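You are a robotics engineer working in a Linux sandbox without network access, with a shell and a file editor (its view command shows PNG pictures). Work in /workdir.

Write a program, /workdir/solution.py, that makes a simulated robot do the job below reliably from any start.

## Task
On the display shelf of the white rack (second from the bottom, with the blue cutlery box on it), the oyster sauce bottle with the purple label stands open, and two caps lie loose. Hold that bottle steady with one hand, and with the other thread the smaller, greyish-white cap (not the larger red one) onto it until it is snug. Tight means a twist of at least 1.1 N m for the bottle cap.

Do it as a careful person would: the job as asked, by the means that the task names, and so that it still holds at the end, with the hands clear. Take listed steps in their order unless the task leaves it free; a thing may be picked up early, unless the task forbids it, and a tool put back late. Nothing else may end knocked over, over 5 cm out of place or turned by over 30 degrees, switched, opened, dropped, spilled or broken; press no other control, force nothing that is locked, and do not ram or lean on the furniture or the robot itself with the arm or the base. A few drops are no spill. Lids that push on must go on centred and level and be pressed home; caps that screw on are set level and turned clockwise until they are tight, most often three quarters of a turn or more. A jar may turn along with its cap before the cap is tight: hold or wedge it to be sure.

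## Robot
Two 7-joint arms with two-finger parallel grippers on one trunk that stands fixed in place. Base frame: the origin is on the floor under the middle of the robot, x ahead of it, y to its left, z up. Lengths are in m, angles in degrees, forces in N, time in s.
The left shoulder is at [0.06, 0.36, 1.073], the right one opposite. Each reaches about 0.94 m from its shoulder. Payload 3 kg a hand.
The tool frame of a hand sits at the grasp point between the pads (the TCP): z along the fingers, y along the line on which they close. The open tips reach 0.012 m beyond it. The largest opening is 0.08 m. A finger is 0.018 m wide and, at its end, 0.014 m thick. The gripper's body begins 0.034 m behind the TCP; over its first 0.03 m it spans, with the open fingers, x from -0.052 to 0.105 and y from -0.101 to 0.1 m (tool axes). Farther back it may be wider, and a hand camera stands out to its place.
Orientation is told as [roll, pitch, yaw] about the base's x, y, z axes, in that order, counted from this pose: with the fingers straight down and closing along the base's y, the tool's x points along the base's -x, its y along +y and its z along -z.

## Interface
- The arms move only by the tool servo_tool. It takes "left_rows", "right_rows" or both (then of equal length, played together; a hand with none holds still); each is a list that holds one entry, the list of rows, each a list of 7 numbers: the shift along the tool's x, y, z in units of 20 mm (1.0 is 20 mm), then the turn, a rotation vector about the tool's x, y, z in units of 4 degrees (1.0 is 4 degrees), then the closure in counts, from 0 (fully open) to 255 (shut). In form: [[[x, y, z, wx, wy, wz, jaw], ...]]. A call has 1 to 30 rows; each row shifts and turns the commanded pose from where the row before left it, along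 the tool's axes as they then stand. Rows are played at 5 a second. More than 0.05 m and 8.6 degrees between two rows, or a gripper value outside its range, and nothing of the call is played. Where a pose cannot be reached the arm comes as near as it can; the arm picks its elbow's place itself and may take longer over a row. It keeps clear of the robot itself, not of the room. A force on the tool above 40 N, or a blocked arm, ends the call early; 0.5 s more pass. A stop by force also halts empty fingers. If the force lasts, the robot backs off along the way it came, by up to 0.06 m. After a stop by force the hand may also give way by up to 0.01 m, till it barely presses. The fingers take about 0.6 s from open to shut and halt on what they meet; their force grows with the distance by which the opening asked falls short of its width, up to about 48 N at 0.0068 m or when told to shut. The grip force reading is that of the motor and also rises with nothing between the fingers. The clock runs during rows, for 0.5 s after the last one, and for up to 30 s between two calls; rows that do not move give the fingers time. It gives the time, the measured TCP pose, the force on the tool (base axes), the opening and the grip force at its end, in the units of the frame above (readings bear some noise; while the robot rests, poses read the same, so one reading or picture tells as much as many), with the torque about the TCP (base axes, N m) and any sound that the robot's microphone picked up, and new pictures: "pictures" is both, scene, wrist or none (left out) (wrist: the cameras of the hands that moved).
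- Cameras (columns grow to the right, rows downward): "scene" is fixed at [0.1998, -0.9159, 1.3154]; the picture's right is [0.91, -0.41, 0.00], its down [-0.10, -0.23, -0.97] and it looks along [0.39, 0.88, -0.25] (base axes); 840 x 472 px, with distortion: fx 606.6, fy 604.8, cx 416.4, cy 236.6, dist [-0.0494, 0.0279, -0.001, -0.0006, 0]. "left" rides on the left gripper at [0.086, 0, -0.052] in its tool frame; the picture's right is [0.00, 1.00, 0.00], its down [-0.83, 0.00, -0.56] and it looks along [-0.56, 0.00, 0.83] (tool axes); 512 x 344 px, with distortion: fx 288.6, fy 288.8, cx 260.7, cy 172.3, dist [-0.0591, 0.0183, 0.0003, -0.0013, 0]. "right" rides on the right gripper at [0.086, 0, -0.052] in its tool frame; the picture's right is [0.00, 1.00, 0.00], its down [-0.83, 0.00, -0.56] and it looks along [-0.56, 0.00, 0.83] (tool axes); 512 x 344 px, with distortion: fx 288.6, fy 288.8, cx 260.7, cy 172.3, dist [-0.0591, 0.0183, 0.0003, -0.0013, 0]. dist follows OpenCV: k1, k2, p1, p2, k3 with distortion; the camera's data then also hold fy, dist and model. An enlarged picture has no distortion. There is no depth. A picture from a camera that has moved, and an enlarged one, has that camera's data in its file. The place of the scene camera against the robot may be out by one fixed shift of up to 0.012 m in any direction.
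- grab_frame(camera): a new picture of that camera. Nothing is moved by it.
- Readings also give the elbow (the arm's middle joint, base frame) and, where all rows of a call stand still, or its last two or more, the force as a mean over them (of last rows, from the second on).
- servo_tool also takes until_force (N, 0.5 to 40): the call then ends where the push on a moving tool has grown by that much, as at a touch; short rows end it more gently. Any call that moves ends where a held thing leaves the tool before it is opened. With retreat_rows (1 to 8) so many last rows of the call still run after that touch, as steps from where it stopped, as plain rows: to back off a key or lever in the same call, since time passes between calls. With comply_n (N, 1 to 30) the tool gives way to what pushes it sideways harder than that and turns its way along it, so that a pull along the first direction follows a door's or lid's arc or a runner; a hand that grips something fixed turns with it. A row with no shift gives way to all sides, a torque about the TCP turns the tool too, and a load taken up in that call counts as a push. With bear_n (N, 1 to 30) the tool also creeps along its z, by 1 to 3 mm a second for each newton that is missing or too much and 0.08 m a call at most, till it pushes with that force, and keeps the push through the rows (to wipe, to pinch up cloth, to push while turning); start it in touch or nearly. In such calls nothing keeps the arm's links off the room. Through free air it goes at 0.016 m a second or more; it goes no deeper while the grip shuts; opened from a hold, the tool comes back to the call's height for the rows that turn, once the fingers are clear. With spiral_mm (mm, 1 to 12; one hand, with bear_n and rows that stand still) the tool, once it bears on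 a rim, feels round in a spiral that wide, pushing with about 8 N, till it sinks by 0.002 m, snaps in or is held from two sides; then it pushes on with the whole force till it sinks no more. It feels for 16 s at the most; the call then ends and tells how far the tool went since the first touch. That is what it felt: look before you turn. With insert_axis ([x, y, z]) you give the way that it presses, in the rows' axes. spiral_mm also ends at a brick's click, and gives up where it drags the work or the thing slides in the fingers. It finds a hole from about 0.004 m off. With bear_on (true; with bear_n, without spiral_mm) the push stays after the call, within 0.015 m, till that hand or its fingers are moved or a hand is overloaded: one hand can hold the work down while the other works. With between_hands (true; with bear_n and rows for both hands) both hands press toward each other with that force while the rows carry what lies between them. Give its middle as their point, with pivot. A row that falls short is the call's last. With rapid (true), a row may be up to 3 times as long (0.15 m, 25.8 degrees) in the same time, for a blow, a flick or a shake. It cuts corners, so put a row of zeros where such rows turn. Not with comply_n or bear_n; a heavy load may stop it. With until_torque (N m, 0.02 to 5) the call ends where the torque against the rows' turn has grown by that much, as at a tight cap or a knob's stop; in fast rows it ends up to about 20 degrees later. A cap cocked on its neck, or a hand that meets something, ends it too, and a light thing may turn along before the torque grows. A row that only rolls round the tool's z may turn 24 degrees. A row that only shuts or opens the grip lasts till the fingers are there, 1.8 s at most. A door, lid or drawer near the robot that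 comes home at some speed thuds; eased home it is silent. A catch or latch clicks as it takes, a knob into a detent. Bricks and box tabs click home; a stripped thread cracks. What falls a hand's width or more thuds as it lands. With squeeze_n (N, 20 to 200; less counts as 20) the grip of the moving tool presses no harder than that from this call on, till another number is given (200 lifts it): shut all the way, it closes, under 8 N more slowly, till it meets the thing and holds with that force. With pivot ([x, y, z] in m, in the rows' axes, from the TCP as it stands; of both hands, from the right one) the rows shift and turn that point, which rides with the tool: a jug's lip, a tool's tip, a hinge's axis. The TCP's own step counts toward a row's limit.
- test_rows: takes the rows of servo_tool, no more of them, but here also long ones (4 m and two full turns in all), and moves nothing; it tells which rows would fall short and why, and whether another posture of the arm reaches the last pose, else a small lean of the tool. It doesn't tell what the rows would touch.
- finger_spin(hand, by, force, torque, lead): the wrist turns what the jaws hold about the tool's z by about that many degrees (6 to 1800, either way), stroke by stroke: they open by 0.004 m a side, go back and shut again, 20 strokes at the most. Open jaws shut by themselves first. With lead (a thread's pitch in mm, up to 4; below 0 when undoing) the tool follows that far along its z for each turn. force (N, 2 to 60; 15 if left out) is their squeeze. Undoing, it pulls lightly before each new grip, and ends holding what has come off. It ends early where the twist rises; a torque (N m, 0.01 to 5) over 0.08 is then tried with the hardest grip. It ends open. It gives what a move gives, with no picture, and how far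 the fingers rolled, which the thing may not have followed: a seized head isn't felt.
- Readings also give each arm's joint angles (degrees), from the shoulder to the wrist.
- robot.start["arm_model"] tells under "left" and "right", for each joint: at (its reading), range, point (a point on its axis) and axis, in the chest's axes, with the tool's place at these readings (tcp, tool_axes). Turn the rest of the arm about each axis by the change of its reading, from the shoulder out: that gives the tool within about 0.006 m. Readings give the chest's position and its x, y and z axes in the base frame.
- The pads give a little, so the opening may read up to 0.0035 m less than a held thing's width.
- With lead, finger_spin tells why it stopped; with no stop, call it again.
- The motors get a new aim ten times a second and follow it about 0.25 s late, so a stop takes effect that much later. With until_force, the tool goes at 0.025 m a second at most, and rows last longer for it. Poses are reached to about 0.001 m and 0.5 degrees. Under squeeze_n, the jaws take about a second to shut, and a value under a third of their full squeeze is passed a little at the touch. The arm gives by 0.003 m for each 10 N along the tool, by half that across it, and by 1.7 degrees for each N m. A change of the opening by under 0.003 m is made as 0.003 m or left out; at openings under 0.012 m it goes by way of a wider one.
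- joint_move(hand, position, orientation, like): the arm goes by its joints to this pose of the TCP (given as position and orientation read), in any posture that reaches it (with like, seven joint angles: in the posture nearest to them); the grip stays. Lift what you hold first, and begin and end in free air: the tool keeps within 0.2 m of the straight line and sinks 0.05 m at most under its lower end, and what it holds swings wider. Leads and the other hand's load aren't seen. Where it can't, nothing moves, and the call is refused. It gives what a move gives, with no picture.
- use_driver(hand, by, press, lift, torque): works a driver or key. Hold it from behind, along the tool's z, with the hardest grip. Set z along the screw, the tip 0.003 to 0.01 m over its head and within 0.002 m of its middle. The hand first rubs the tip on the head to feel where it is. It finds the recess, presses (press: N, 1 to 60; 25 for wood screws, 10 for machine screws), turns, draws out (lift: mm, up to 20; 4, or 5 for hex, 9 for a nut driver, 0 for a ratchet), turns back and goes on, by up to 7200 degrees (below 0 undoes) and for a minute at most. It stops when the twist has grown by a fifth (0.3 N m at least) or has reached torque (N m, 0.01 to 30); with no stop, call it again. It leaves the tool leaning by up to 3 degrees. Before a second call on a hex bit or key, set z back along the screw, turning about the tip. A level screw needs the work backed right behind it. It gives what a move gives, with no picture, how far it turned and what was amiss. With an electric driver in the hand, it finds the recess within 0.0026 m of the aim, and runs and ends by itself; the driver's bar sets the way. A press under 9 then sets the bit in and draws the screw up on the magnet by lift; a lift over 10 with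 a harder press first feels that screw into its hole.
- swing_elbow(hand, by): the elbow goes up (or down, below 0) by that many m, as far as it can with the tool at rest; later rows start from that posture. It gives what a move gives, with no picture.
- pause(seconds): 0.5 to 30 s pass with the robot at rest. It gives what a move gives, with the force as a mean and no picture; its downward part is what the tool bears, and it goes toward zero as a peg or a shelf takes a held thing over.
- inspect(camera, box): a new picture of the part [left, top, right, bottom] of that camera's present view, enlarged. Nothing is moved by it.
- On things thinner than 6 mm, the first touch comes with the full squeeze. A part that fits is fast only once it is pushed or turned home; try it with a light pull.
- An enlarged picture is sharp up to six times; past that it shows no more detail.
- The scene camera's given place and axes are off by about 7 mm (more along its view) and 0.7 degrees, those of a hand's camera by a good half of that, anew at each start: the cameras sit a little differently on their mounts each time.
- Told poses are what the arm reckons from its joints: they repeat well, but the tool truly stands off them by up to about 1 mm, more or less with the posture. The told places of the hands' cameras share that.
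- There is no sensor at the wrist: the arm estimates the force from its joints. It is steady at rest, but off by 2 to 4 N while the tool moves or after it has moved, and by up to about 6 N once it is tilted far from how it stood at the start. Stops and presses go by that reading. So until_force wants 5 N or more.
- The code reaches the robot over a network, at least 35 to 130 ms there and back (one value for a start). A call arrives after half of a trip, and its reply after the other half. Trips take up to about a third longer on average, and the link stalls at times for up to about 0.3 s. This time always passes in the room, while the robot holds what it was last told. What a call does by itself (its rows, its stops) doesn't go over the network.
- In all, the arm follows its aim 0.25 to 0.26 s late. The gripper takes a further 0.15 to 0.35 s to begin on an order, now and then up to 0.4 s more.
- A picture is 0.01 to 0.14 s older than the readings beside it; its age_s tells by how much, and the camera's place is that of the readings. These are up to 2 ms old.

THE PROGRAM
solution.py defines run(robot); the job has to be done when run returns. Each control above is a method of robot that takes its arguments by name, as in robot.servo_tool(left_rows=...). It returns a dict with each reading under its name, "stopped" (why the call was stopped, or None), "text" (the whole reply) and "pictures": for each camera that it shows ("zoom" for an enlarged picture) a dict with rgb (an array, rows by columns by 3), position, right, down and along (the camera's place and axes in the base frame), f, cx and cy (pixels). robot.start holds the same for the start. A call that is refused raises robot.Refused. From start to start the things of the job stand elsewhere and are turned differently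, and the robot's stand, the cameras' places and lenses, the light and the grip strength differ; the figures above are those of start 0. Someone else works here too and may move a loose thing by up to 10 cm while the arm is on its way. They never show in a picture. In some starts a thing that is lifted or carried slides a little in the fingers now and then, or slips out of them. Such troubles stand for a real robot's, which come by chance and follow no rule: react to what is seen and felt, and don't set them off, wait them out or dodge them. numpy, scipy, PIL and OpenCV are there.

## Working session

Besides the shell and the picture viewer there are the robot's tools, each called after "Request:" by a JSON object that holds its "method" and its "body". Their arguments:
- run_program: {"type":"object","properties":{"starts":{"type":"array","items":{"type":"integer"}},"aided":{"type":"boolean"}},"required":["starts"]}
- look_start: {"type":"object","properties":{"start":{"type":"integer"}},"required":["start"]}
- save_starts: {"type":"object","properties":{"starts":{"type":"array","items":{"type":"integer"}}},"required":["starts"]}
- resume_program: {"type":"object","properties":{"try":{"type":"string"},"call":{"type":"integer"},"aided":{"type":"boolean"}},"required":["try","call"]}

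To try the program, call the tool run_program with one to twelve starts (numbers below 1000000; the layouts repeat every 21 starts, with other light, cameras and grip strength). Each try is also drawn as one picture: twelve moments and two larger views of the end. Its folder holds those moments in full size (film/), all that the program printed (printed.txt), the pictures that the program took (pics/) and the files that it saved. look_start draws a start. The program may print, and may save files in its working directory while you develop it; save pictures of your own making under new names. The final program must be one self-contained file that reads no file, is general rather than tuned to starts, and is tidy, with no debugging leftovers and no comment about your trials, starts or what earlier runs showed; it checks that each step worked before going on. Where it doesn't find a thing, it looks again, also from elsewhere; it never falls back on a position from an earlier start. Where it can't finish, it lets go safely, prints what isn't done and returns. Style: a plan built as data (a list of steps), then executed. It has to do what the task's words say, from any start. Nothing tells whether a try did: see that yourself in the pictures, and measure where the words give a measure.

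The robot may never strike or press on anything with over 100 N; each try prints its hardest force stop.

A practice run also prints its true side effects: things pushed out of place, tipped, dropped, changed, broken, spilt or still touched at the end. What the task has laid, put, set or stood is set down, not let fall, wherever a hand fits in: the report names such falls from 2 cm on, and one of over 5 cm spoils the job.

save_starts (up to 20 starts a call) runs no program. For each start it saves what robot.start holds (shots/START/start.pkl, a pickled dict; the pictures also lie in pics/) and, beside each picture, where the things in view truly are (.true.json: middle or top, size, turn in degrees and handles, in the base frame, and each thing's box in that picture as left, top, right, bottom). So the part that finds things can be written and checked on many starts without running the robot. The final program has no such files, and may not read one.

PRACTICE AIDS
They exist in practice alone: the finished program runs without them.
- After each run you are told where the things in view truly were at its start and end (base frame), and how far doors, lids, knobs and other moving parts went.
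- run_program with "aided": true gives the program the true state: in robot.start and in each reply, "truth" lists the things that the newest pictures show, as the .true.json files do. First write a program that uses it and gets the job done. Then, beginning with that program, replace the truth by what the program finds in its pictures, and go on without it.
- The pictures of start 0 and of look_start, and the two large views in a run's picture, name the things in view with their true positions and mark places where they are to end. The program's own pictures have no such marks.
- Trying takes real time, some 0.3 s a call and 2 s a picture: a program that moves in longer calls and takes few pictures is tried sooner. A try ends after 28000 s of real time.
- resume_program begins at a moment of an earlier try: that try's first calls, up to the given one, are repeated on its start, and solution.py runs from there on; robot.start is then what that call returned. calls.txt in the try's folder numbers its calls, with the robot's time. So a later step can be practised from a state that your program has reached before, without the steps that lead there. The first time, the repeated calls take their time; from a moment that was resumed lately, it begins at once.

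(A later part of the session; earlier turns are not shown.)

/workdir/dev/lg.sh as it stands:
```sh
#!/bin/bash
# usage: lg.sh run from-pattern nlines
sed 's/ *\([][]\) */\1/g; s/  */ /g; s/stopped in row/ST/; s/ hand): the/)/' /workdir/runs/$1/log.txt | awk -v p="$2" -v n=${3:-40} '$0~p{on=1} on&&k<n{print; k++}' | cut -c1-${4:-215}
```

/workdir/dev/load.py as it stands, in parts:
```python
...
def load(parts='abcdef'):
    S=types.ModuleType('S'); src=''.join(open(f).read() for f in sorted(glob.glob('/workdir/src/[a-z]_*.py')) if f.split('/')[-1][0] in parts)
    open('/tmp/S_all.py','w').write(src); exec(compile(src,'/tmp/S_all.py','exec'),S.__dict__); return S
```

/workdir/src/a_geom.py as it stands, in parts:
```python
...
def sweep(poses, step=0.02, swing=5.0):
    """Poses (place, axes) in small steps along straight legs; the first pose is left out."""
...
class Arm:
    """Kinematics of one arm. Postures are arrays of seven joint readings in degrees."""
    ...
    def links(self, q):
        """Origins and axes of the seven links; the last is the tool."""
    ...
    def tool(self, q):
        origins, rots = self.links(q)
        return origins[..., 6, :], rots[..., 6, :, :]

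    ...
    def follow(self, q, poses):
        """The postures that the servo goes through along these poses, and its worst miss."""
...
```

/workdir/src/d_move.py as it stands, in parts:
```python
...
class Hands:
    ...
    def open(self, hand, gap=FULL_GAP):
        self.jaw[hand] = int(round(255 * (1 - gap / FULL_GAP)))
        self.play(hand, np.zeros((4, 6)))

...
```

```bash
cd /workdir/dev; cat load.py; cat > ns3.py <<'E'
import pickle,sys,glob,numpy as np
from load import load
np.set_printoptions(suppress=True,linewidth=220,precision=1)
S=load('ab'); st=pickle.load(open('../shots/0/start.pkl','rb'))
arms={h:S.Arm(h,st) for h in S.OTHER}
def calls(run):
    f=open(run+'/calls.pkl','rb')
    while True:
        try: yield pickle.load(f)
        except EOFError: return
def null(arm,q):
    o,r=arm.links(q); sign=np.where(np.arange(7)%2,1,arm.mirror)[:,None]
    pins=np.stack([r[k,:,1 if k%2 else 2] for k in range(7)])*sign
    J=np.concatenate([np.cross(pins,o[6]-o[[0,0,0,3,4,4,6]]),pins],-1).T
    n=np.linalg.svd(J)[2][-1]
    e=lambda q: arm.links(q)[0][2,2]
    return n*np.sign(e(q+n*.1)-e(q-n*.1)),J
if __name__=='__main__':
  for run in sorted(glob.glob('../runs/'+sys.argv[1])):
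    for n,c,a,b,af,stp in calls(run):
        if c!='servo_tool' or not int(sys.argv[2])<=n<=int(sys.argv[3]): continue
        h='left' if 'left_rows' in a else 'right'; arm=arms[h]
        q0,q1=b[h][0],af[h][0]; rows=np.array(a[h+'_rows'][0])
        tr,_=arm.follow(q0,S.sweep([arm.tool(q0),arm.tool(q1)],0.01,3))
        d=q1-tr[-1]; nv,_=null(arm,q1)
        print(n,h[0],len(rows),q1,'step %.0f'%np.abs(q1-q0).max(),'null dev %.1f'%(d@nv),'n',(nv*10).round().astype(int),'elbow z %.3f'%arm.links(q1)[0][2,2])
E
python3 ns3.py 025_start51 47 72; python3 - <<'E'
import pickle,numpy as np
np.set_printoptions(suppress=True,linewidth=220,precision=1)
T=pickle.load(open('/workdir/runs/025_start51/team1.pkl','rb'))
print(T.carry.entry.trail[::-1][::4]); print(T.carry.trail[:12])
st=pickle.load(open('/workdir/shots/0/start.pkl','rb')); print(st['arm_model']['right']['range'])
E
```

```text
import glob,types,sys
def load(parts='abcdef'):
    S=types.ModuleType('S'); src=''.join(open(f).read() for f in sorted(glob.glob('/workdir/src/[a-z]_*.py')) if f.split('/')[-1][0] in parts)
    open('/tmp/S_all.py','w').write(src); exec(compile(src,'/tmp/S_all.py','exec'),S.__dict__); return STraceback (most recent call last):
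  File "/workdir/dev/ns3.py", line 20, in <module>
    for n,c,a,b,af,stp in calls(run):
                          ~~~~~^^^^^
  File "/workdir/dev/ns3.py", line 7, in calls
    f=open(run+'/calls.pkl','rb')
FileNotFoundError: [Errno 2] No such file or directory: '../runs/025_start51/calls.pkl'
Traceback (most recent call last):
  File "<stdin>", line 3, in <module>
FileNotFoundError: [Errno 2] No such file or directory: '/workdir/runs/025_start51/team1.pkl'
```

```bash
cd /workdir; ls runs/025_start51 runs/026_start50 runs/025_start51/pics | head -70; head -c 1500 runs/025_start51/calls.txt
```

```text
runs/025_start51:
calls.txt
film
film.png
log.txt
pics
printed.txt
solution.py
survey1.pkl
watchdog.txt

runs/025_start51/pics:
000_left.json
000_left.png
000_right.json
000_right.png
000_scene.json
000_scene.png
004_left.json
004_left.png
006_left.json
006_left.png
008_left.json
008_left.png
012_left.json
012_left.png
015_left.json
015_left.png
018_left.json
018_left.png
021_right.json
021_right.png
023_right.json
023_right.png
026_right.json
026_right.png
029_right.json
029_right.png
035_right.json
035_right.png
069_right.json
069_right.png
071_right.json
071_right.png
073_right.json
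073_right.png
076_right.json
076_right.png
078_right.json
078_right.png
080_right.json
080_right.png

runs/026_start50:
calls.pkl
calls.txt
film
film.png
log.txt
pics
printed.txt
solution.py
state.pkl
watchdog.txt
1 4.2 s joint_move
2 6.2 s joint_move
3 6.3 s grab_frame
4 7.4 s joint_move
5 7.5 s grab_frame
6 9.6 s joint_move
7 9.7 s grab_frame
8 11.2 s joint_move
9 12.7 s joint_move
10 12.8 s grab_frame
11 14.5 s joint_move
12 16.6 s joint_move
13 16.7 s grab_frame
14 19.1 s joint_move
15 19.2 s grab_frame
16 20.5 s joint_move
17 21.7 s joint_move
18 21.8 s grab_frame
19 23.2 s joint_move
20 23.3 s grab_frame
21 25.0 s joint_move
22 25.1 s grab_frame
23 26.7 s joint_move
24 28.3 s joint_move
25 28.4 s grab_frame
26 30.2 s joint_move
27 31.6 s joint_move
28 33.1 s joint_move
29 34.5 s joint_move
30 34.6 s grab_frame
31 66.1 s joint_move
32 68.3 s joint_move
33 69.8 s joint_move
34 71.2 s joint_move
35 72.6 s joint_move
36 74.2 s joint_move
37 75.6 s joint_move
38 77.1 s joint_move
39 78.4 s joint_move
40 79.7 s joint_move
41 81.0 s joint_move
42 82.2 s joint_move
43 83.7 s joint_move
44 85.1 s joint_move
45 86.5 s joint_move
46 87.8 s joint_move
47 89.2 s servo_tool
48 90.7 s servo_tool
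49 92.2 s servo_tool
50 93.6 s servo_tool
51 95.1 s servo_tool
52 96.3 s servo_tool
53 97.5 s servo_tool
54 98.8 s servo_tool
55 100.0 s servo_tool
56 101.2 s servo_tool
57 101.3 s grab_frame
58 102.5 s servo_tool
59 102.6 s grab_frame
60 103.8 s servo_tool
61 104.0 s grab_frame
62 105.2 s servo_tool
63 105.3 s grab_frame
64 106.6 s servo_tool
65 106.7 s grab_frame
66 108.0 s servo_tool
67 108.1 s grab_frame
68 109.2 s servo_tool
69 110.8 s servo_tool
70 113.4 s servo_tool
71 114.8 s servo_tool
72 115.8
```

```bash
cd /workdir; dev/lg.sh 025_start48 "== pick up the cap" 75 230
```

```text
== pick up the cap
 74 t116 joint r[0.2391 0.0832 0.8583]gap 0.0800/0.0515 g0 F[0.5 1.6 0.3]Tz 0.01/-0.30 q7 -66 sc 1.16 qdev 1 b ([0.3, 0.201, 0.93], -133.0, 1) c ([0.57, 0.13, 0.807], -90.0, 0) 
 75 t118 joint r[0.2656 0.031 0.7853]gap 0.0800/0.0515 g0 F[0.6 -1.4 -0.4]Tz 0.06/-0.32 q7 -57 sc 1.79 qdev 1 b ([0.3, 0.201, 0.93], -133.0, 1) c ([0.57, 0.13, 0.807], -90.0, 0) 
 76 t119 joint r[0.317 0.0024 0.8046]gap 0.0800/0.0515 g0 F[-0.9 0.6 1.]Tz -0.12/-0.36 q7 -47 sc 2.19 qdev 1 b ([0.3, 0.201, 0.93], -133.0, 1) c ([0.57, 0.13, 0.807], -90.0, 0) 
 77 t121 joint r[0.3383 0.0067 0.8701]gap 0.0800/0.0515 g0 F[-0.1 -0.1 -3.2]Tz -0.09/-0.38 q7 -36 sc 2.02 qdev 1 b ([0.3, 0.201, 0.93], -133.0, 1) c ([0.57, 0.13, 0.807], -90.0, 0) 
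 78 t122 joint r[0.3144 0.0289 0.9293]gap 0.0800/0.0515 g0 F[-0.3 -2.1 -0.2]Tz -0.23/-0.26 q7 -27 sc 1.94 qdev 13 like[99. -1. -42. 143. -2. 38. -26.]got[86. -1. -30. 143. -1. 38. -27.]b ([0.3, 0.201, 0.93], -133.0, 1) c ([0.57, 0
 79 t124 servo r[0.3146 0.0288 0.8493]gap 0.0800/0.0515 g0 F[0.3 0.6 0.1]Tz -0.02/-0.26 q7 -36 sc 1.48 b ([0.3, 0.201, 0.93], -133.0, 1) c ([0.57, 0.13, 0.807], -90.0, 0) 
 80 t127 servo r[0.5643 0.1302 0.8509]gap 0.0800/0.0515 g0 F[-0.1 -0.2 1.7]Tz -0.13/-0.21 q7 -51 sc 0.87 b ([0.3, 0.201, 0.93], -133.0, 1) c ([0.57, 0.13, 0.807], -90.0, 0) 
 81 t127 grab_ r[0.5643 0.1302 0.8509]gap 0.0800/0.0515 g0 F[-0.1 -0.2 1.7]Tz -0.13/-0.21 q7 -51 sc 0.87 b ([0.3, 0.201, 0.93], -133.0, 1) c ([0.57, 0.13, 0.807], -90.0, 0) 
 find_cap[0.5706 0.1335 0.8]
 82 t128 servo r[0.5704 0.1333 0.8448]gap 0.0800/0.0515 g0 F[1.5 -0.2 0.3]Tz -0.02/-0.24 q7 -51 sc 0.75 b ([0.3, 0.201, 0.93], -133.0, 1) c ([0.57, 0.13, 0.807], -90.0, 0) 
 83 t130 servo r[0.5712 0.1343 0.814]gap 0.0800/0.0515 g0 F[0.3 0.2 0.7]Tz 0.02/-0.17 q7 -51 sc 0.66 b ([0.3, 0.201, 0.93], -133.0, 1) c ([0.57, 0.13, 0.807], -90.0, 0) 
 84 t131 servo r[0.5711 0.1344 0.8139]gap 0.0800/0.0515 g0 F[-1.1 -0.2 1.7]Tz -0.11/-0.12 q7 32 sc 0.71 b ([0.3, 0.201, 0.93], -133.0, 1) c ([0.57, 0.13, 0.807], -90.0, 0) 
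 85 t135 servo r{'squeeze_n': 20}[0.5715 0.1341 0.8138]gap 0.0375/0.0515 g20 F[-1. -0.5 1.7]Tz -0.11/-0.15 q7 31 sc 0.70 b ([0.3, 0.201, 0.93], -133.0, 1) c ([0.57, 0.134, 0.807], -89.0, 0) 
 86 t136 servo r[0.5715 0.1341 0.8137]gap 0.0380/0.0515 g5 F[-0.9 -0.5 1.8]Tz -0.12/-0.13 q7 31 sc 0.70 b ([0.3, 0.201, 0.93], -133.0, 1) c ([0.57, 0.134, 0.807], -89.0, 0) 
 87 t138 servo r[0.5715 0.1341 0.8137]gap 0.0409/0.0515 g0 F[-1.1 -0.4 1.8]Tz -0.11/-0.11 q7 31 sc 0.70 b ([0.3, 0.201, 0.93], -133.0, 1) c ([0.57, 0.134, 0.807], -89.0, 0) 
 88 t140 servo r[0.5716 0.134 0.8137]gap 0.0460/0.0515 g0 F[-1.1 -0.5 1.8]Tz -0.12/-0.13 q7 31 sc 0.70 b ([0.3, 0.201, 0.93], -133.0, 1) c ([0.57, 0.134, 0.807], -89.0, 0) 
 89 t141 servo r[0.5716 0.1341 0.8136]gap 0.0598/0.0515 g0 F[-1.2 -0.4 1.7]Tz -0.12/-0.14 q7 31 sc 0.70 b ([0.3, 0.201, 0.93], -133.0, 1) c ([0.57, 0.134, 0.807], -89.0, 0) 
 90 t143 servo r[0.5717 0.1338 0.8142]gap 0.0598/0.0515 g0 F[-0.6 0.8 0.5]Tz 0.03/-0.18 q7 -51 sc 0.69 b ([0.3, 0.201, 0.93], -133.0, 1) c ([0.57, 0.134, 0.807], -89.0, 0) 
 91 t146 servo r{'squeeze_n': 20}[0.5717 0.1338 0.8139]gap 0.0377/0.0515 g21 F[-0.9 0.8 0.5]Tz 0.04/-0.18 q7 -51 sc 0.69 b ([0.3, 0.201, 0.93], -133.0, 1) c ([0.571, 0.134, 0.807], -89.0, 0) 
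 92 t147 servo r[0.5695 0.1337 0.8449]gap 0.0377/0.0515 g22 F[0.9 1.3 -1.8]Tz -0.10/-0.20 q7 -52 sc 0.76 b ([0.3, 0.201, 0.93], -133.0, 1) c ([0.569, 0.134, 0.838], -89.0, 1) 
 93 t148 servo r[0.5651 0.1294 0.8507]gap 0.0377/0.0515 g21 F[1.2 0.1 -2.6]Tz -0.08/-0.18 q7 -51 sc 0.88 b ([0.3, 0.201, 0.93], -133.0, 1) c ([0.564, 0.13, 0.844], -89.0, 1) 
 94 t151 servo r[0.3139 0.028 0.8493]gap 0.0377/0.0515 g21 F[1.5 0. -1.3]Tz -0.12/-0.21 q7 -36 sc 1.43 b ([0.3, 0.201, 0.93], -133.0, 1) c ([0.313, 0.028, 0.842], -89.0, 0) 
 95 t153 servo r[0.315 0.029 0.9291]gap 0.0377/0.0515 g21 F[0.8 -0.4 1.1]Tz 0.10/-0.22 q7 -27 sc 1.91 b ([0.3, 0.201, 0.93], -133.0, 1) c ([0.314, 0.029, 0.922], -89.0, 0) 
 cpu 0.9
== hold the bottle upright under the cap
 96 t154 joint r[0.3029 0.0805 0.9775]gap 0.0377/0.0515 g22 F[1.1 0.5 1.4]Tz 0.03/-0.26 q7 -39 sc 0.96 qdev 0 b ([0.3, 0.201, 0.93], -133.0, 1) c ([0.301, 0.08, 0.971], -84.0, 12) 
 97 t156 joint r[0.2996 0.2004 1.0827]gap 0.0377/0.0515 g21 F[-1. -0.7 0.9]Tz -0.03/-0.19 q7 -55 sc 1.43 qdev 0 b ([0.3, 0.201, 0.93], -133.0, 1) c ([0.299, 0.201, 1.076], -53.0, 0) 
 98 t157 servo r[0.3004 0.1994 1.0829]gap 0.0377/0.0515 g21 F[-0.9 0.6 2.]Tz -0.06/-0.20 q7 -55 sc 1.43 b ([0.3, 0.201, 0.93], -133.0, 1) c ([0.3, 0.199, 1.076], -53.0, 0) 
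 99 t159 servo r[0.3001 0.1998 1.0831]gap 0.0377/0.0515 g21 F[1. -1.4 0.8]Tz -0.10/-0.23 q7 93 sc 1.22 b ([0.3, 0.201, 0.93], -133.0, 1) c ([0.3, 0.2, 1.076], 157.0, 0) 
100 t159 grab_ r[0.3001 0.1998 1.0831]gap 0.0377/0.0515 g21 F[1. -1.4 0.8]Tz -0.10/-0.23 q7 93 sc 1.22 b ([0.3, 0.201, 0.93], -133.0, 1) c ([0.299, 0.199, 1.076], 157.0, 0) 
101 t162 servo r[0.3002 0.1997 1.0832]gap 0.0377/0.0515 g21 F[-2.4 0.9 0.6]Tz -0.09/-0.23 q7 2 sc 1.42 b ([0.3, 0.201, 0.93], -133.0, 1) c ([0.3, 0.2, 1.076], -110.0, 0) 
102 t162 grab_ r[0.3002 0.1997 1.0832]gap 0.0377/0.0515 g21 F[-2.4 0.9 0.6]Tz -0.09/-0.23 q7 2 sc 1.42 b ([0.3, 0.201, 0.93], -133.0, 1) c ([0.3, 0.2, 1.076], -110.0, 0) 
103 t164 servo r[0.3009 0.1995 1.0836]gap 0.0373/0.0515 g19 F[-0.3 0.8 1.2]Tz -0.09/-0.21 q7 -91 sc 1.15 b ([0.3, 0.201, 0.93], -133.0, 1) c ([0.3, 0.2, 1.073], -21.0, 0) 
104 t164 grab_ r[0.3009 0.1995 1.0836]gap 0.0373/0.0515 g19 F[-0.3 0.8 1.2]Tz -0.09/-0.21 q7 -91 sc 1.15 b ([0.3, 0.201, 0.93], -133.0, 1) c ([0.3, 0.2, 1.073], -21.0, 0) 
105 t166 servo r[0.3004 0.1994 1.0832]gap 0.0373/0.0515 g20 F[0.5 1. 1.6]Tz -0.01/-0.31 q7 -185 sc 1.37 b ([0.3, 0.201, 0.93], -133.0, 1) c ([0.299, 0.199, 1.073], 73.0, 0) 
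106 t166 grab_ r[0.3004 0.1994 1.0832]gap 0.0373/0.0515 g20 F[0.5 1. 1.6]Tz -0.01/-0.31 q7 -185 sc 1.37 b ([0.3, 0.201, 0.93], -133.0, 1) c ([0.299, 0.199, 1.073], 73.0, 0) 
 find_held_bottle (array([0.3024, 0.1999, 1.0196]), array([2.4, 0.7]))
107 t168 servo l[0.3027 0.2049 0.9012]gap 0.0515/0.0373 g41 F[1.2 -1.1 -0.7]Tz -0.38/0.04 q7 -176 sc 0.66 b ([0.301, 0.203, 0.932], -133.0, 2) c ([0.299, 0.199, 1.073], 73.0, 0) 
108 t168 servo r[0.2996 0.2002 1.0829]gap 0.0373/0.0515 g20 F[0.4 0.9 -0.8]Tz -0.10/-0.38 q7 -185 sc 1.41 b ([0.301, 0.203, 0.932], -133.0, 2) c ([0.299, 0.2, 1.073], 73.0, 0) 
109 t172 servo r[0.2998 0.2001 1.0829]gap 0.0373/0.0515 g19 F[-1.1 2.9 0.3]Tz -0.09/-0.42 q7 93 sc 1.22 b ([0.301, 0.203, 0.932], -133.0, 2) c ([0.3, 0.2, 1.073], 151.0, 0) 
110 t172 grab_ r[0.2998 0.2001 1.0829]gap 0.0373/0.0515 g19 F[-1.1 2.9 0.3]Tz -0.09/-0.42 q7 93 sc 1.22 b ([0.301, 0.203, 0.932], -133.0, 2) c ([0.299, 0.2, 1.073], 151.0, 0) 
111 t175 servo r[0.2997 0.2002 1.0831]gap 0.0373/0.0515 g20 F[0.5 -0.9 0.6]Tz -0.11/-0.41 q7 2 sc 1.44 b ([0.301, 0.203, 0.932], -133.0, 2) c ([0.299, 0.201, 1.073], -116.0, 0) 
112 t175 grab_ r[0.2997 0.2002 1.0831]gap 0.0373/0.0515 g20 F[0.5 -0.9 0.6]Tz -0.11/-0.41 q7 2 sc 1.44 b ([0.301, 0.203, 0.932], -133.0, 2) c ([0.299, 0.201, 1.073], -116.0, 0) 
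113 t177 servo r[0.2996 0.2004 1.0828]gap 0.0373/0.0515 g20 F[0.6 1.1 1.8]Tz -0.04/-0.49 q7 -91 sc 1.17 b ([0.301, 0.203, 0.932], -133.0, 2) c ([0.299, 0.201, 1.073], -23.0, 0) 
114 t177 grab_ r[0.2996 0.2004 1.0828]gap 0.0373/0.0515 g20 F[0.6 1.1 1.8]Tz -0.04/-0.49 q7 -91 sc 1.17 b ([0.301, 0.203, 0.932], -133.0, 2) c ([0.299, 0.201, 1.073], -23.0, 0) 
115 t179 servo r[0.3001 0.2001 1.083]gap 0.0373/0.0515 g20 F[-0.8 1. -1.3]Tz -0.08/-0.49 q7 -185 sc 1.40 b ([0.301, 0.203, 0.932], -133.0, 2) c ([0.3, 0.2, 1.073], 71.0, 0) 
116 t179 grab_ r[0.3001 0.2001 1.083]gap 0.0373/0.0515 g20 F[-0.8 1. -1.3]Tz -0.08/-0.49 q7 -185 sc 1.40 b ([0.301, 0.203, 0.932], -133.0, 2) c ([0.3, 0.2, 1.073], 71.0, 0) 
 find_held_bottle (array([0.2995, 0.1999, 1.0213]), array([-2.2, 0.6]))
117 t181 servo l[0.299 0.2059 0.9003]gap 0.0515/0.0373 g42 F[3. 0.1 0.]Tz -0.46/-0.07 q7 -174 sc 0.62 b ([0.299, 0.203, 0.931], -133.0, 2) c ([0.3, 0.2, 1.073], 71.0, 0) 
118 t182 servo r[0.3 0.2004 1.083]gap 0.0373/0.0515 g20 F[1.2 0.9 -0.1]Tz 0.00/-0.47 q7 -185 sc 1.40 b ([0.299, 0.203, 0.931], -133.0, 2) c ([0.299, 0.2, 1.073], 71.0, 0) 
119 t186 servo r[0.3 0.2002 1.0829]gap 0.0373/0.0515 g20 F[0. -0.2 1.6]Tz -0.06/-0.45 q7 92 sc 1.24 b ([0.299, 0.203, 0.931], -133.0, 2) c ([0.3, 0.2, 1.073], 152.0, 0) 
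120 t186 grab_ r[0.3 0.2002 1.0829]gap 0.0373/0.0515 g20 F[0. -0.2 1.6]Tz -0.06/-0.45 q7 92 sc 1.24 b ([0.299, 0.203, 0.931], -133.0, 2) c ([0.3, 0.2, 1.073], 152.0, 0) 
121 t188 servo r[0.2994 0.2005 1.083]gap 0.0373/0.0515 g19 F[1.9 1.1 1.4]Tz -0.12/-0.44 q7 1 sc 1.44 b ([0.299, 0.203, 0.931], -133.0, 2) c ([0.299, 0.201, 1.073], -116.0, 0) 
122 t188 grab_ r[0.2994 0.2005 1.083]gap 0.0373/0.0515 g19 F[1.9 1.1 1.4]Tz -0.12/-0.44 q7 1 sc 1.44 b ([0.299, 0.203, 0.931], -133.0, 2) c ([0.299, 0.201, 1.073], -116.0, 0) 
123 t190 servo r[0.2995 0.2 1.0829]gap 0.0373/0.0515 g19 F[-0.8 -0.2 0.9]Tz -0.01/-0.43 q7 -91 sc 1.17 b ([0.299, 0.203, 0.931], -133.0, 2) c ([0.299, 0.2, 1.073], -23.0, 0) 
124 t190 grab_ r[0.2995 0.2 1.0829]gap 0.0373/0.0515 g19 F[-0.8 -0.2 0.9]Tz -0.01/-0.43 q7 -91 sc 1.17 b ([0.299, 0.203, 0.931], -133.0, 2) c ([0.299, 0.2, 1.073], -23.0, 0) 
125 t192 servo r[0.299 0.2002 1.0829]gap 0.0373/0.0515 g19 F[-0.6 0.5 1.2]Tz -0.09/-0.42 q7 -185 sc 1.42 b ([0.299, 0.203, 0.931], -133.0, 2) c ([0.298, 0.2, 1.073], 71.0, 0) 
126 t192 grab_ r[0.299 0.2002 1.0829]gap 0.0373/0.0515 g19 F[-0.6 0.5 1.2]Tz -0.09/-0.42 q7 -185 sc 1.42 b ([0.299, 0.203, 0.931], -133.0, 2) c ([0.299, 0.2, 1.073], 71.0, 0) 
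 find_held_bottle (array([0.3006, 0.1997, 1.0208]), array([1.7, -0.8]))
 cpu 2.8
== set the cap on the bottle
127 t195 servo r[0.3012 0.1995 1.0408]gap 0.0373/0.0515 g20 F[1.7 -0.9 -0.4]Tz 0.06/-0.43 q7 -186 sc 1.59 b ([0.299, 0.203, 0.931], -133.0, 2) c ([0.3, 0.199, 1.031], 71.0, 2) 
128 t197 servo r{'until_force': 6}[0.3016 0.1999 1.0287]gap 0.0373/0.0515 g20 F[0.4 0.4 1.8]Tz 0.08/-0.35 q7 -186 sc 1.57 b ([0.299, 0.203, 0.93], -133.0, 2) c ([0.301, 0.2, 1.019], 71.0, 2) ST 9 (right) force on the tool changed 
129 t198 servo r[0.3019 0.1988 1.0401]gap 0.0373/0.0515 g20 F[0.8 0.9 -2.]Tz -0.10/-0.46 q7 -187 sc 1.59 b ([0.299, 0.203, 0.93], -133.0, 2) c ([0.301, 0.199, 1.03], 71.0, 3) 
130 t199 servo r[0.301 0.198 1.0401]gap 0.0373/0.0515 g19 F[0.9 -0.8 0.]Tz -0.05/-0.44 q7 -186 sc 1.61 b ([0.299, 0.203, 0.93], -133.0, 2) c ([0.3, 0.198, 1.03], 71.0, 3) 
131 t202 servo r{'until_force': 6}[0.3012 0.1981 1.0276]gap 0.0373/0.0515 g19 F[0.4 1.2 1.9]Tz -0.08/-0.41 q7 -186 sc 1.60 b ([0.299, 0.203, 0.929], -133.0, 3) c ([0.3, 0.198, 1.017], 71.0, 3) ST 9 (right) force on the tool change
132 t203 servo r[0.3009 0.1978 1.0394]gap 0.0373/0.0515 g20 F[-0.2 0.3 0.4]Tz -0.17/-0.44 q7 -187 sc 1.60 b ([0.299, 0.203, 0.929], -133.0, 3) c ([0.3, 0.198, 1.029], 71.0, 3) 
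133 t204 servo r[0.3025 0.2001 1.0371]gap 0.0373/0.0515 g19 F[-0.5 -0.7 -0.4]Tz -0.17/-0.44 q7 -187 sc 1.60 b ([0.299, 0.203, 0.929], -133.0, 3) c ([0.301, 0.2, 1.027], 71.0, 3) 
134 t205 servo r{'until_force': 6}[0.303 0.2 1.0355]gap 0.0373/0.0515 g19 F[1.1 -0.3 -0.2]Tz -0.08/-0.49 q7 -187 sc 1.60 b ([0.299, 0.203, 0.928], -133.0, 3) c ([0.302, 0.2, 1.025], 71.0, 3) ST 4 (right) force on the tool changed 
135 t206 servo r[0.302 0.1995 1.0367]gap 0.0373/0.0515 g19 F[2.1 0.6 -0.2]Tz -0.24/-0.49 q7 -187 sc 1.60 b ([0.299, 0.203, 0.927], -133.0, 3) c ([0.301, 0.2, 1.026], 71.0, 3) 
136 t207 servo r[0.302 0.1998 1.0458]gap 0.0373/0.0515 g19 F[-0.3 0.1 -0.8]Tz -0.09/-0.49 q7 -186 sc 1.63 b ([0.299, 0.203, 0.927], -133.0, 3) c ([0.301, 0.2, 1.035], 71.0, 3) 
137 t208 servo l[0.2986 0.2061 0.9001]gap 0.0515/0.0373 g40 F[3.1 -0.5 -2.2]Tz -0.49/-0.10 q7 -174 sc 0.61 b ([0.299, 0.203, 0.931], -133.0, 3) c ([0.301, 0.2, 1.035], 71.0, 3) 
138 t208 servo r[0.3019 0.198 1.0402]gap 0.0373/0.0515 g20 F[0. 0.3 0.5]Tz -0.06/-0.44 q7 -186 sc 1.63 b ([0.299, 0.203, 0.932], -133.0, 3) c ([0.301, 0.198, 1.03], 71.0, 3) 
139 t210 servo r{'until_force': 6}[0.3024 0.1982 1.0385]gap 0.0373/0.0515 g19 F[0.9 0. 2.6]Tz 0.00/-0.31 q7 -186 sc 1.61 b ([0.299, 0.204, 0.93], -133.0, 3) c ([0.301, 0.198, 1.028], 71.0, 3) ST 4 (right) force on the tool changed
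```

```bash
cd /workdir; cat dev/tw2.py; dev/lg.sh 025_start55 "== pick up the cap" 62 230
```

```text
import re,sys
L=open('/workdir/runs/'+sys.argv[1]+'/log.txt').read().split('\n'); step=''; n=0
for l in L:
    if l.startswith('=='): step=l
    if any(k in step for k in ('set the cap','run the','tighten','hold the bottle steady')):
        m=re.search(r'^ *(\d+) \S+ servo (.)(\S*.*?) \[(.*?)\] gap (\S+) g(\d+) F \[(.*?)\] Tz (\S+) q7 (\S+).* b \(\[(.*?)\], (\S+), (\S+)\) c \(\[(.*?)\], (\S+), (\S+)\)',l)
        if m and n<int(sys.argv[2]):
            n+=1; b=eval(m[10]); c=eval(m[13]); p=[float(x) for x in m[4].split()]
            print(m[1],m[2],m[3][2:7],'gap',m[5],'g',m[6],'F',' '.join(m[7].split()),'Tz',m[8],'q7',m[9],'by',m[11],m[12],'cy',m[14],'dz %.0f'%((c[2]-b[2])*1000),'c-tcp %.0f %.0f %.0f'%tuple((c[i]-p[i])*1000 for i in range(3)))
== pick up the cap
 61 t97 joint r[0.4093 -0.0802 0.8542]gap 0.0800/0.0507 g0 F[-1.1 -1.1 -1.5]Tz -0.16/-0.35 q7 -142 sc 0.83 qdev 2 b ([0.6, -0.1, 0.932], 99.0, 0) c None 
 62 t98 joint r[0.3672 -0.0716 0.8145]gap 0.0800/0.0507 g0 F[-1.9 -1.3 -2.]Tz -0.02/-0.21 q7 -140 sc 0.80 qdev 5 b ([0.6, -0.101, 0.932], 99.0, 0) c None 
 63 t100 joint r[0.2965 -0.1096 0.6758]gap 0.0800/0.0507 g0 F[-1.2 1.2 -3.]Tz -0.19/-0.24 q7 -146 sc 1.02 qdev 1 b ([0.6, -0.1, 0.931], 99.0, 0) c None 
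 64 t101 joint r[0.2706 -0.2122 0.5925]gap 0.0800/0.0507 g0 F[-1.3 -0.6 -1.4]Tz 0.02/-0.23 q7 -148 sc 0.86 qdev 1 b ([0.6, -0.1, 0.931], 99.0, 0) c None 
 65 t102 joint r[0.2736 -0.2643 0.5776]gap 0.0800/0.0507 g0 F[-1.5 1. -1.5]Tz 0.04/-0.10 q7 -149 sc 0.82 qdev 2 b ([0.6, -0.1, 0.931], 99.0, 0) c None 
 66 t104 joint r[0.3139 -0.363 0.5895]gap 0.0800/0.0507 g0 F[-0.4 2.2 -0.5]Tz -0.03/-0.25 q7 -152 sc 1.16 qdev 2 b ([0.6, -0.1, 0.931], 99.0, 0) c ([0.601, -0.558, 0.807], -135.0, 0) 
 67 t105 joint r[0.4045 -0.4138 0.6552]gap 0.0800/0.0507 g0 F[-2.5 0.4 0.]Tz -0.10/-0.29 q7 -154 sc 1.44 qdev 5 b ([0.6, -0.1, 0.931], 99.0, 0) c ([0.601, -0.558, 0.807], -135.0, 0) 
 68 t107 joint r[0.5035 -0.3997 0.7635]gap 0.0800/0.0507 g0 F[-2.7 3.5 -1.]Tz 0.11/-0.23 q7 -158 sc 0.79 qdev 4 b ([0.6, -0.1, 0.931], 99.0, 0) c ([0.601, -0.558, 0.807], -135.0, 0) 
 69 t108 joint r[0.5097 -0.4309 0.8548]gap 0.0800/0.0507 g0 F[-2.7 1.8 -0.8]Tz 0.10/-0.17 q7 -161 sc 1.52 qdev 5 b ([0.6, -0.1, 0.931], 99.0, 0) c ([0.601, -0.558, 0.807], -135.0, 0) 
 70 t110 joint r[0.4811 -0.4439 0.9109]gap 0.0800/0.0507 g0 F[-1.5 1.8 -0.7]Tz 0.08/-0.05 q7 -166 sc 1.57 qdev 4 b ([0.6, -0.101, 0.931], 99.0, 0) c ([0.601, -0.558, 0.807], -135.0, 0) 
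 71 t111 joint r[0.4445 -0.4281 0.9283]gap 0.0800/0.0507 g0 F[-0.3 1.5 -0.6]Tz 0.12/-0.26 q7 -171 sc 1.03 qdev 3 b ([0.6, -0.1, 0.931], 99.0, 0) c ([0.601, -0.558, 0.807], -135.0, 0) 
 72 t113 joint r[0.4204 -0.3821 0.9289]gap 0.0800/0.0507 g0 F[-2.3 -0.2 -1.6]Tz 0.24/-0.15 q7 -177 sc 0.60 qdev 0 b ([0.6, -0.101, 0.931], 99.0, 0) c ([0.601, -0.558, 0.807], -135.0, 0) 
 73 t114 servo r[0.4203 -0.3836 0.8506]gap 0.0800/0.0507 g0 F[-1.4 1.1 -0.4]Tz -0.03/-0.15 q7 -177 sc 1.01 b ([0.6, -0.1, 0.931], 99.0, 0) c ([0.601, -0.558, 0.807], -135.0, 0) 
 74 t117 servo r[0.5991 -0.5583 0.8489]gap 0.0800/0.0507 g0 F[-2.4 1.3 -2.]Tz -0.15/0.04 q7 -191 sc 0.69 b ([0.6, -0.1, 0.931], 99.0, 0) c ([0.601, -0.558, 0.807], -135.0, 0) 
 75 t117 grab_ r[0.5991 -0.5583 0.8489]gap 0.0800/0.0507 g0 F[-2.4 1.3 -2.]Tz -0.15/0.04 q7 -191 sc 0.69 b ([0.6, -0.1, 0.931], 99.0, 0) c ([0.601, -0.558, 0.807], -135.0, 0) 
 find_cap[0.5985 -0.5539 0.8]
 76 t118 servo r[0.5983 -0.5537 0.8447]gap 0.0800/0.0507 g0 F[-1.5 -0.9 -0.8]Tz -0.09/0.04 q7 -192 sc 0.78 b ([0.6, -0.1, 0.931], 99.0, 0) c ([0.601, -0.558, 0.807], -135.0, 0) 
 77 t120 servo r[0.5986 -0.5538 0.8148]gap 0.0800/0.0507 g0 F[-1. -0.2 -1.7]Tz 0.14/-0.02 q7 -193 sc 0.71 b ([0.6, -0.1, 0.931], 99.0, 0) c ([0.601, -0.558, 0.807], -135.0, 0) 
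 78 t122 servo r[0.5989 -0.5539 0.8146]gap 0.0800/0.0507 g0 F[-2.3 0.4 -0.9]Tz -0.08/-0.02 q7 -108 sc 0.71 b ([0.6, -0.1, 0.931], 99.0, 0) c ([0.601, -0.558, 0.807], -135.0, 0) 
 79 t125 servo r{'squeeze_n': 20}[0.5989 -0.554 0.8143]gap 0.0376/0.0507 g17 F[-1.8 0. -2.]Tz 0.00/-0.03 q7 -108 sc 0.69 b ([0.6, -0.1, 0.931], 99.0, 0) c ([0.598, -0.556, 0.807], -135.0, 0) 
 80 t127 servo r[0.5989 -0.554 0.8143]gap 0.0379/0.0507 g5 F[-2. 0. -2.]Tz 0.00/-0.03 q7 -108 sc 0.69 b ([0.6, -0.1, 0.931], 99.0, 0) c ([0.598, -0.556, 0.807], -135.0, 0) 
 81 t128 servo r[0.5992 -0.554 0.814]gap 0.0410/0.0507 g0 F[-1.6 0.1 -1.9]Tz 0.00/-0.04 q7 -108 sc 0.69 b ([0.6, -0.1, 0.931], 99.0, 0) c ([0.599, -0.557, 0.807], -135.0, 0) 
 82 t130 servo r[0.5992 -0.554 0.8144]gap 0.0459/0.0507 g0 F[-1.7 0.4 -0.9]Tz 0.02/-0.02 q7 -108 sc 0.69 b ([0.6, -0.1, 0.931], 99.0, 0) c ([0.599, -0.557, 0.807], -135.0, 0) 
 83 t132 servo r[0.5993 -0.554 0.8143]gap 0.0598/0.0507 g0 F[-1.8 0.4 -0.7]Tz 0.02/-0.03 q7 -108 sc 0.69 b ([0.6, -0.1, 0.931], 99.0, 0) c ([0.599, -0.557, 0.807], -135.0, 0) 
 84 t134 servo r[0.5989 -0.5546 0.8138]gap 0.0598/0.0507 g0 F[-2.4 0. -1.]Tz 0.10/-0.29 q7 -193 sc 0.68 b ([0.6, -0.1, 0.931], 99.0, 0) c ([0.599, -0.557, 0.807], -135.0, 0) 
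 85 t136 servo r{'squeeze_n': 20}[0.5992 -0.5542 0.814]gap 0.0378/0.0507 g18 F[-0.1 0.8 -2.]Tz 0.03/-0.26 q7 -193 sc 0.69 b ([0.6, -0.1, 0.931], 99.0, 0) c ([0.6, -0.556, 0.807], -136.0, 0) 
 86 t138 servo r[0.5983 -0.5536 0.8451]gap 0.0378/0.0507 g18 F[0.8 1.4 -1.4]Tz -0.18/-0.31 q7 -191 sc 0.77 b ([0.6, -0.1, 0.931], 99.0, 0) c ([0.599, -0.555, 0.838], -136.0, 0) 
 87 t138 servo r[0.5988 -0.5585 0.8485]gap 0.0378/0.0507 g18 F[-1.1 1.5 -1.7]Tz -0.14/-0.31 q7 -191 sc 0.67 b ([0.6, -0.1, 0.931], 99.0, 0) c ([0.6, -0.56, 0.841], -136.0, 0) 
 88 t142 servo r[0.4198 -0.3842 0.8518]gap 0.0378/0.0507 g17 F[-1.1 -0.2 -2.]Tz 0.08/0.09 q7 -176 sc 1.01 b ([0.6, -0.1, 0.931], 99.0, 0) c ([0.421, -0.385, 0.845], -136.0, 0) 
 89 t143 servo r[0.4203 -0.3818 0.9293]gap 0.0376/0.0507 g17 F[-1.2 -0.5 -1.2]Tz -0.03/-0.06 q7 -176 sc 0.67 b ([0.6, -0.1, 0.931], 99.0, 0) c ([0.421, -0.383, 0.922], -139.0, 0) 
 cpu 1.3
== hold the bottle upright under the cap
 90 t145 joint r[0.4025 -0.3382 0.8618]gap 0.0374/0.0507 g18 F[-1.2 -0.3 -0.7]Tz -0.06/-0.18 q7 -148 sc 1.49 qdev 1 b ([0.6, -0.1, 0.931], 99.0, 0) c ([0.401, -0.339, 0.855], -155.0, 17) 
 91 t146 joint r[0.4011 -0.2673 0.8523]gap 0.0374/0.0507 g17 F[-0.6 0.3 -3.4]Tz 0.05/-0.21 q7 -117 sc 1.86 qdev 4 b ([0.6, -0.1, 0.931], 99.0, 0) c ([0.399, -0.268, 0.845], -169.0, 26) 
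 92 t148 joint r[0.4254 -0.1993 0.9086]gap 0.0374/0.0507 g17 F[-1.7 -0.2 -1.9]Tz -0.04/-0.06 q7 -90 sc 2.09 qdev 1 b ([0.6, -0.1, 0.931], 99.0, 0) c ([0.423, -0.2, 0.902], 177.0, 26) 
 93 t149 joint r[0.4561 -0.1585 1.0193]gap 0.0374/0.0507 g17 F[-0.2 1. -3.1]Tz -0.01/0.02 q7 -62 sc 2.69 qdev 1 b ([0.6, -0.1, 0.931], 99.0, 0) c ([0.454, -0.159, 1.012], 160.0, 17) 
 94 t151 joint r[0.5323 -0.1322 1.0541]gap 0.0374/0.0507 g17 F[0.4 -0.1 -2.2]Tz -0.19/-0.09 q7 -48 sc 3.16 qdev 5 b ([0.601, -0.1, 0.931], 99.0, 0) c ([0.531, -0.134, 1.047], 150.0, 7) 
 95 t152 joint r[0.6001 -0.0996 1.0832]gap 0.0374/0.0507 g17 F[-0.5 -0.8 -1.3]Tz 0.01/-0.30 q7 -35 sc 2.69 qdev 1 b ([0.6, -0.1, 0.931], 99.0, 0) c ([0.6, -0.101, 1.076], 142.0, 0) 
 96 t153 servo r[0.5999 -0.0998 1.0832]gap 0.0374/0.0507 g17 F[-0.4 -1. -1.5]Tz 0.01/-0.32 q7 -35 sc 2.70 b ([0.6, -0.1, 0.931], 99.0, 0) c ([0.6, -0.102, 1.076], 142.0, 0) 
 97 t156 servo r[0.5999 -0.1003 1.0827]gap 0.0371/0.0507 g21 F[-0.8 0.2 -1.9]Tz -0.05/-0.20 q7 94 sc 1.78 b ([0.6, -0.1, 0.931], 99.0, 0) c ([0.6, -0.099, 1.072], 9.0, 0) 
 98 t156 grab_ r[0.5999 -0.1003 1.0827]gap 0.0371/0.0507 g21 F[-0.8 0.2 -1.9]Tz -0.05/-0.20 q7 94 sc 1.78 b ([0.6, -0.1, 0.931], 99.0, 0) c ([0.6, -0.099, 1.072], 9.0, 0) 
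 99 t158 servo r[0.5997 -0.1003 1.0825]gap 0.0371/0.0507 g21 F[-1.3 0.6 0.]Tz -0.10/-0.20 q7 2 sc 2.74 b ([0.6, -0.1, 0.931], 99.0, 0) c ([0.599, -0.101, 1.072], 101.0, 0) 
100 t158 grab_ r[0.5997 -0.1003 1.0825]gap 0.0371/0.0507 g21 F[-1.3 0.6 0.]Tz -0.10/-0.20 q7 2 sc 2.74 b ([0.6, -0.1, 0.931], 99.0, 0) c ([0.599, -0.101, 1.072], 101.0, 0) 
101 t160 servo r[0.5995 -0.1007 1.0832]gap 0.0371/0.0507 g21 F[0.3 1.4 -1.3]Tz 0.08/-0.15 q7 -91 sc 2.26 b ([0.6, -0.1, 0.931], 99.0, 0) c ([0.601, -0.102, 1.073], -165.0, 0) 
102 t160 grab_ r[0.5995 -0.1007 1.0832]gap 0.0371/0.0507 g21 F[0.3 1.4 -1.3]Tz 0.08/-0.15 q7 -91 sc 2.26 b ([0.6, -0.1, 0.931], 99.0, 0) c ([0.601, -0.102, 1.072], -165.0, 0) 
103 t162 servo r[0.6001 -0.1004 1.0825]gap 0.0371/0.0507 g20 F[-0.5 1.8 -1.5]Tz 0.20/-0.16 q7 -184 sc 1.75 b ([0.6, -0.1, 0.931], 99.0, 0) c ([0.602, -0.1, 1.072], -71.0, 0) 
104 t162 grab_ r[0.6001 -0.1004 1.0825]gap 0.0371/0.0507 g20 F[-0.5 1.8 -1.5]Tz 0.20/-0.16 q7 -184 sc 1.75 b ([0.6, -0.1, 0.931], 99.0, 0) c ([0.602, -0.1, 1.072], -71.0, 0) 
 find_held_bottle (array([0.6002, -0.0995, 1.0209]), array([0.4, -0.2]))
 cpu 1.1
== set the cap on the bottle
105 t165 servo r[0.5996 -0.0999 1.0414]gap 0.0371/0.0507 g21 F[0.1 1.8 -0.9]Tz 0.10/-0.19 q7 -185 sc 1.72 b ([0.6, -0.1, 0.931], 99.0, 0) c ([0.601, -0.1, 1.031], -71.0, 0) 
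106 t167 servo r{'until_force': 6}[0.6002 -0.0996 1.0367]gap 0.0371/0.0507 g20 F[-0.1 0.8 -0.5]Tz 0.06/-0.11 q7 -185 sc 1.72 b ([0.601, -0.1, 0.929], 99.0, 0) c ([0.602, -0.099, 1.026], -71.0, 0) ST 5 (right) force on the tool cha
107 t168 servo r[0.6012 -0.0993 1.0385]gap 0.0371/0.0507 g21 F[-1.2 -0.2 -1.6]Tz -0.02/-0.10 q7 -185 sc 1.69 b ([0.6, -0.1, 0.929], 99.0, 0) c ([0.603, -0.099, 1.028], -71.0, 1) 
108 t168 servo r[0.5999 -0.1011 1.0387]gap 0.0371/0.0507 g21 F[-0.9 2.1 -1.7]Tz -0.12/-0.12 q7 -185 sc 1.71 b ([0.6, -0.1, 0.929], 99.0, 0) c ([0.601, -0.101, 1.028], -71.0, 1) 
109 t171 servo r{'until_force': 6}[0.6 -0.0995 1.0253]gap 0.0371/0.0506 g21 F[-0.9 1.1 -1.7]Tz -0.14/-0.15 q7 -185 sc 1.71 b ([0.601, -0.099, 0.927], 99.0, 0) c ([0.601, -0.099, 1.015], -71.0, 1) ST 10 (right) force on the tool ch
110 t172 servo r[0.601 -0.099 1.037]gap 0.0371/0.0506 g21 F[-0.3 -0.5 -1.2]Tz -0.13/-0.18 q7 -186 sc 1.68 b ([0.601, -0.099, 0.926], 99.0, 0) c ([0.602, -0.099, 1.027], -71.0, 1) 
111 t173 servo r[0.602 -0.0987 1.0453]gap 0.0371/0.0506 g20 F[-1.4 0. -1.8]Tz -0.10/-0.16 q7 -186 sc 1.68 b ([0.601, -0.099, 0.927], 99.0, 0) c ([0.603, -0.098, 1.035], -71.0, 1) 
112 t174 servo l[0.599 -0.0966 0.899]gap 0.0506/0.0371 g36 F[3.5 -0.3 0.]Tz -0.14/-0.03 q7 -156 sc 1.92 b ([0.6, -0.1, 0.931], 99.0, 0) c ([0.604, -0.098, 1.035], -71.0, 1) 
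113 t175 servo r[0.6006 -0.0981 1.0412]gap 0.0371/0.0506 g20 F[0.3 1.3 -0.5]Tz 0.05/-0.13 q7 -185 sc 1.72 b ([0.6, -0.1, 0.931], 99.0, 0) c ([0.602, -0.098, 1.031], -71.0, 0) 
114 t177 servo r{'until_force': 6}[0.6012 -0.0986 1.037]gap 0.0371/0.0506 g21 F[-1.5 0.3 -1.1]Tz 0.07/0.01 q7 -185 sc 1.71 b ([0.6, -0.1, 0.929], 99.0, 0) c ([0.603, -0.098, 1.027], -71.0, 0) ST 6 (right) force on the tool changed
115 t178 servo r[0.6002 -0.099 1.0388]gap 0.0371/0.0506 g21 F[0. -0.1 -0.6]Tz 0.01/0.00 q7 -185 sc 1.74 b ([0.6, -0.1, 0.929], 99.0, 0) c ([0.602, -0.099, 1.028], -71.0, 0) 
```

```bash
cd /workdir; cat > dev/slide.py <<'E'
import re,sys,glob,numpy as np
pat=re.compile(r'^ *(\d+) t(\d+) (\S+) (.)(.*?) \[(.*?)\] gap (\S+)/(\S+) g(\d+).* b (\(.*?\)|None) c (\(.*?\)|None)(.*)')
for run in sorted(sum([glob.glob('runs/'+a) for a in sys.argv[1:]],[])):
    try: L=open(run+'/log.txt').read().split('\n')
    except: continue
    step=''; last={}; ev=[]; touches=[]
    for l in L:
        if l.startswith('=='): step=l[3:]
        m=pat.search(l)
        if not m: continue
        p=np.array(m[6].split(),float); gap=float(m[7]); b=eval(m[10]); c=eval(m[11]); h=m[4]
        for name,t,lo,hi,steps in(('cap',c,.033,.042,('pick','upright','set the')),('neck',b,.027,.042,('bring the bottle','stand','take the bottle')),('body',b,.046,.057,('',))):
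            if t and lo<gap<hi and int(m[9])>12 and any(s in step for s in steps) and t[2]<8:
                d=(t[0][2]-p[2])*1000
                k=(name,h)
                if k in last and 2.2<abs(d-last[k])<40: ev.append('%s#%s %.0f->%.0f'%(name,m[1],last[k],d))
                last[k]=d
        if 'set the cap' in step and 'until_force' in m[5] and b and c: touches.append('%.0f'%((b[0][2]+.0905-(c[0][2]-.007))*1000))
    print(run[5:],ev,' '.join(touches))
E
python3 dev/slide.py '01[4-9]*' '02*'
```

```text
019_start5 [] 10
020_start42 ['body#179 28->30'] 8
020_start43 ['neck#193 -78->-85'] 10
020_start44 ['neck#72 -80->-83', 'body#154 29->33'] 10 -1 0 0 10
020_start45 ['neck#179 -80->-86'] 9
020_start46 [] -1 -1 -0 -0 -0 0 -0 -0 0 -0 -0 -0 -0 -0 -0 1 1 -0 -0 1 0 0 0 0 0 0 0 -1 -1 1 1 1 -0 1 -0 1 1 1 1 -0 0 0 -0 -0 -0 -1 -1 0 0 1 -0 -0 -0 -0 1 1 1 1 -0 1 0 -0 -0 -0 0 0 -1 -1 -1 -0 1 -0 -0 -0 -0 1 1 1 -0 -0 -1 -1 -1 -1 0 -1 -1 -1 -0 -1 1 1 -0 -0 1 1 1 1 1 -0 -1 0 0 0 -1 -1 -1 0 -1 -1 -0 1 1 -0 1 1 1 1 -0 -0 -1 0 0 0 -1 0 0 0 0 1 1 1 1 1 -0 -0 1 -0 -0 -0 -1 -1 0 -1 -1 -1 0 0 -1 -1 1 -0 -0 -0 -0 -0 1 -0 -0 -0
020_start47 ['cap#73 -8->-10'] 8 -1 -0 10
021_start46 [] 
022_start0 [] 
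023_start0 [] 
024_start0 [] 
025_start48 ['cap#103 -7->-11', 'cap#279 -10->-7', 'neck#422 -82->-87'] 8 10 0 -1 8 0 -1 -1 0 0 0 -1 0 -0 -0 -1 -1 0 0 -0 0 0 -0 -1 0 0 -0 -1 -1 -1 0 -1 -1 9
025_start49 ['body#179 31->33', 'neck#199 -79->-82'] 10
025_start50 [] 
025_start51 [] 
025_start52 ['cap#148 -8->-10', 'body#311 30->32', 'neck#338 -82->-85'] 9 9 -1 -1 10 -1 10 -0 -0 -0 8
025_start53 ['cap#128 -8->-11', 'neck#254 -79->-87'] 9 -0 9 -0 -0 -0 9
025_start54 ['neck#234 -80->-82'] 9
025_start55 ['cap#97 -7->-11', 'cap#271 -10->-7', 'neck#415 -80->-84'] 0 10 -0 0 -0 -1 0 0 -1 0 -0 0 -0 -0 -0 0 0 -0 0 0 -1 0 -1 -0 0 0 -1 -0 -1 -0 -0 -0 -0 0 9 -0 0 10
026_start50 [] 
```

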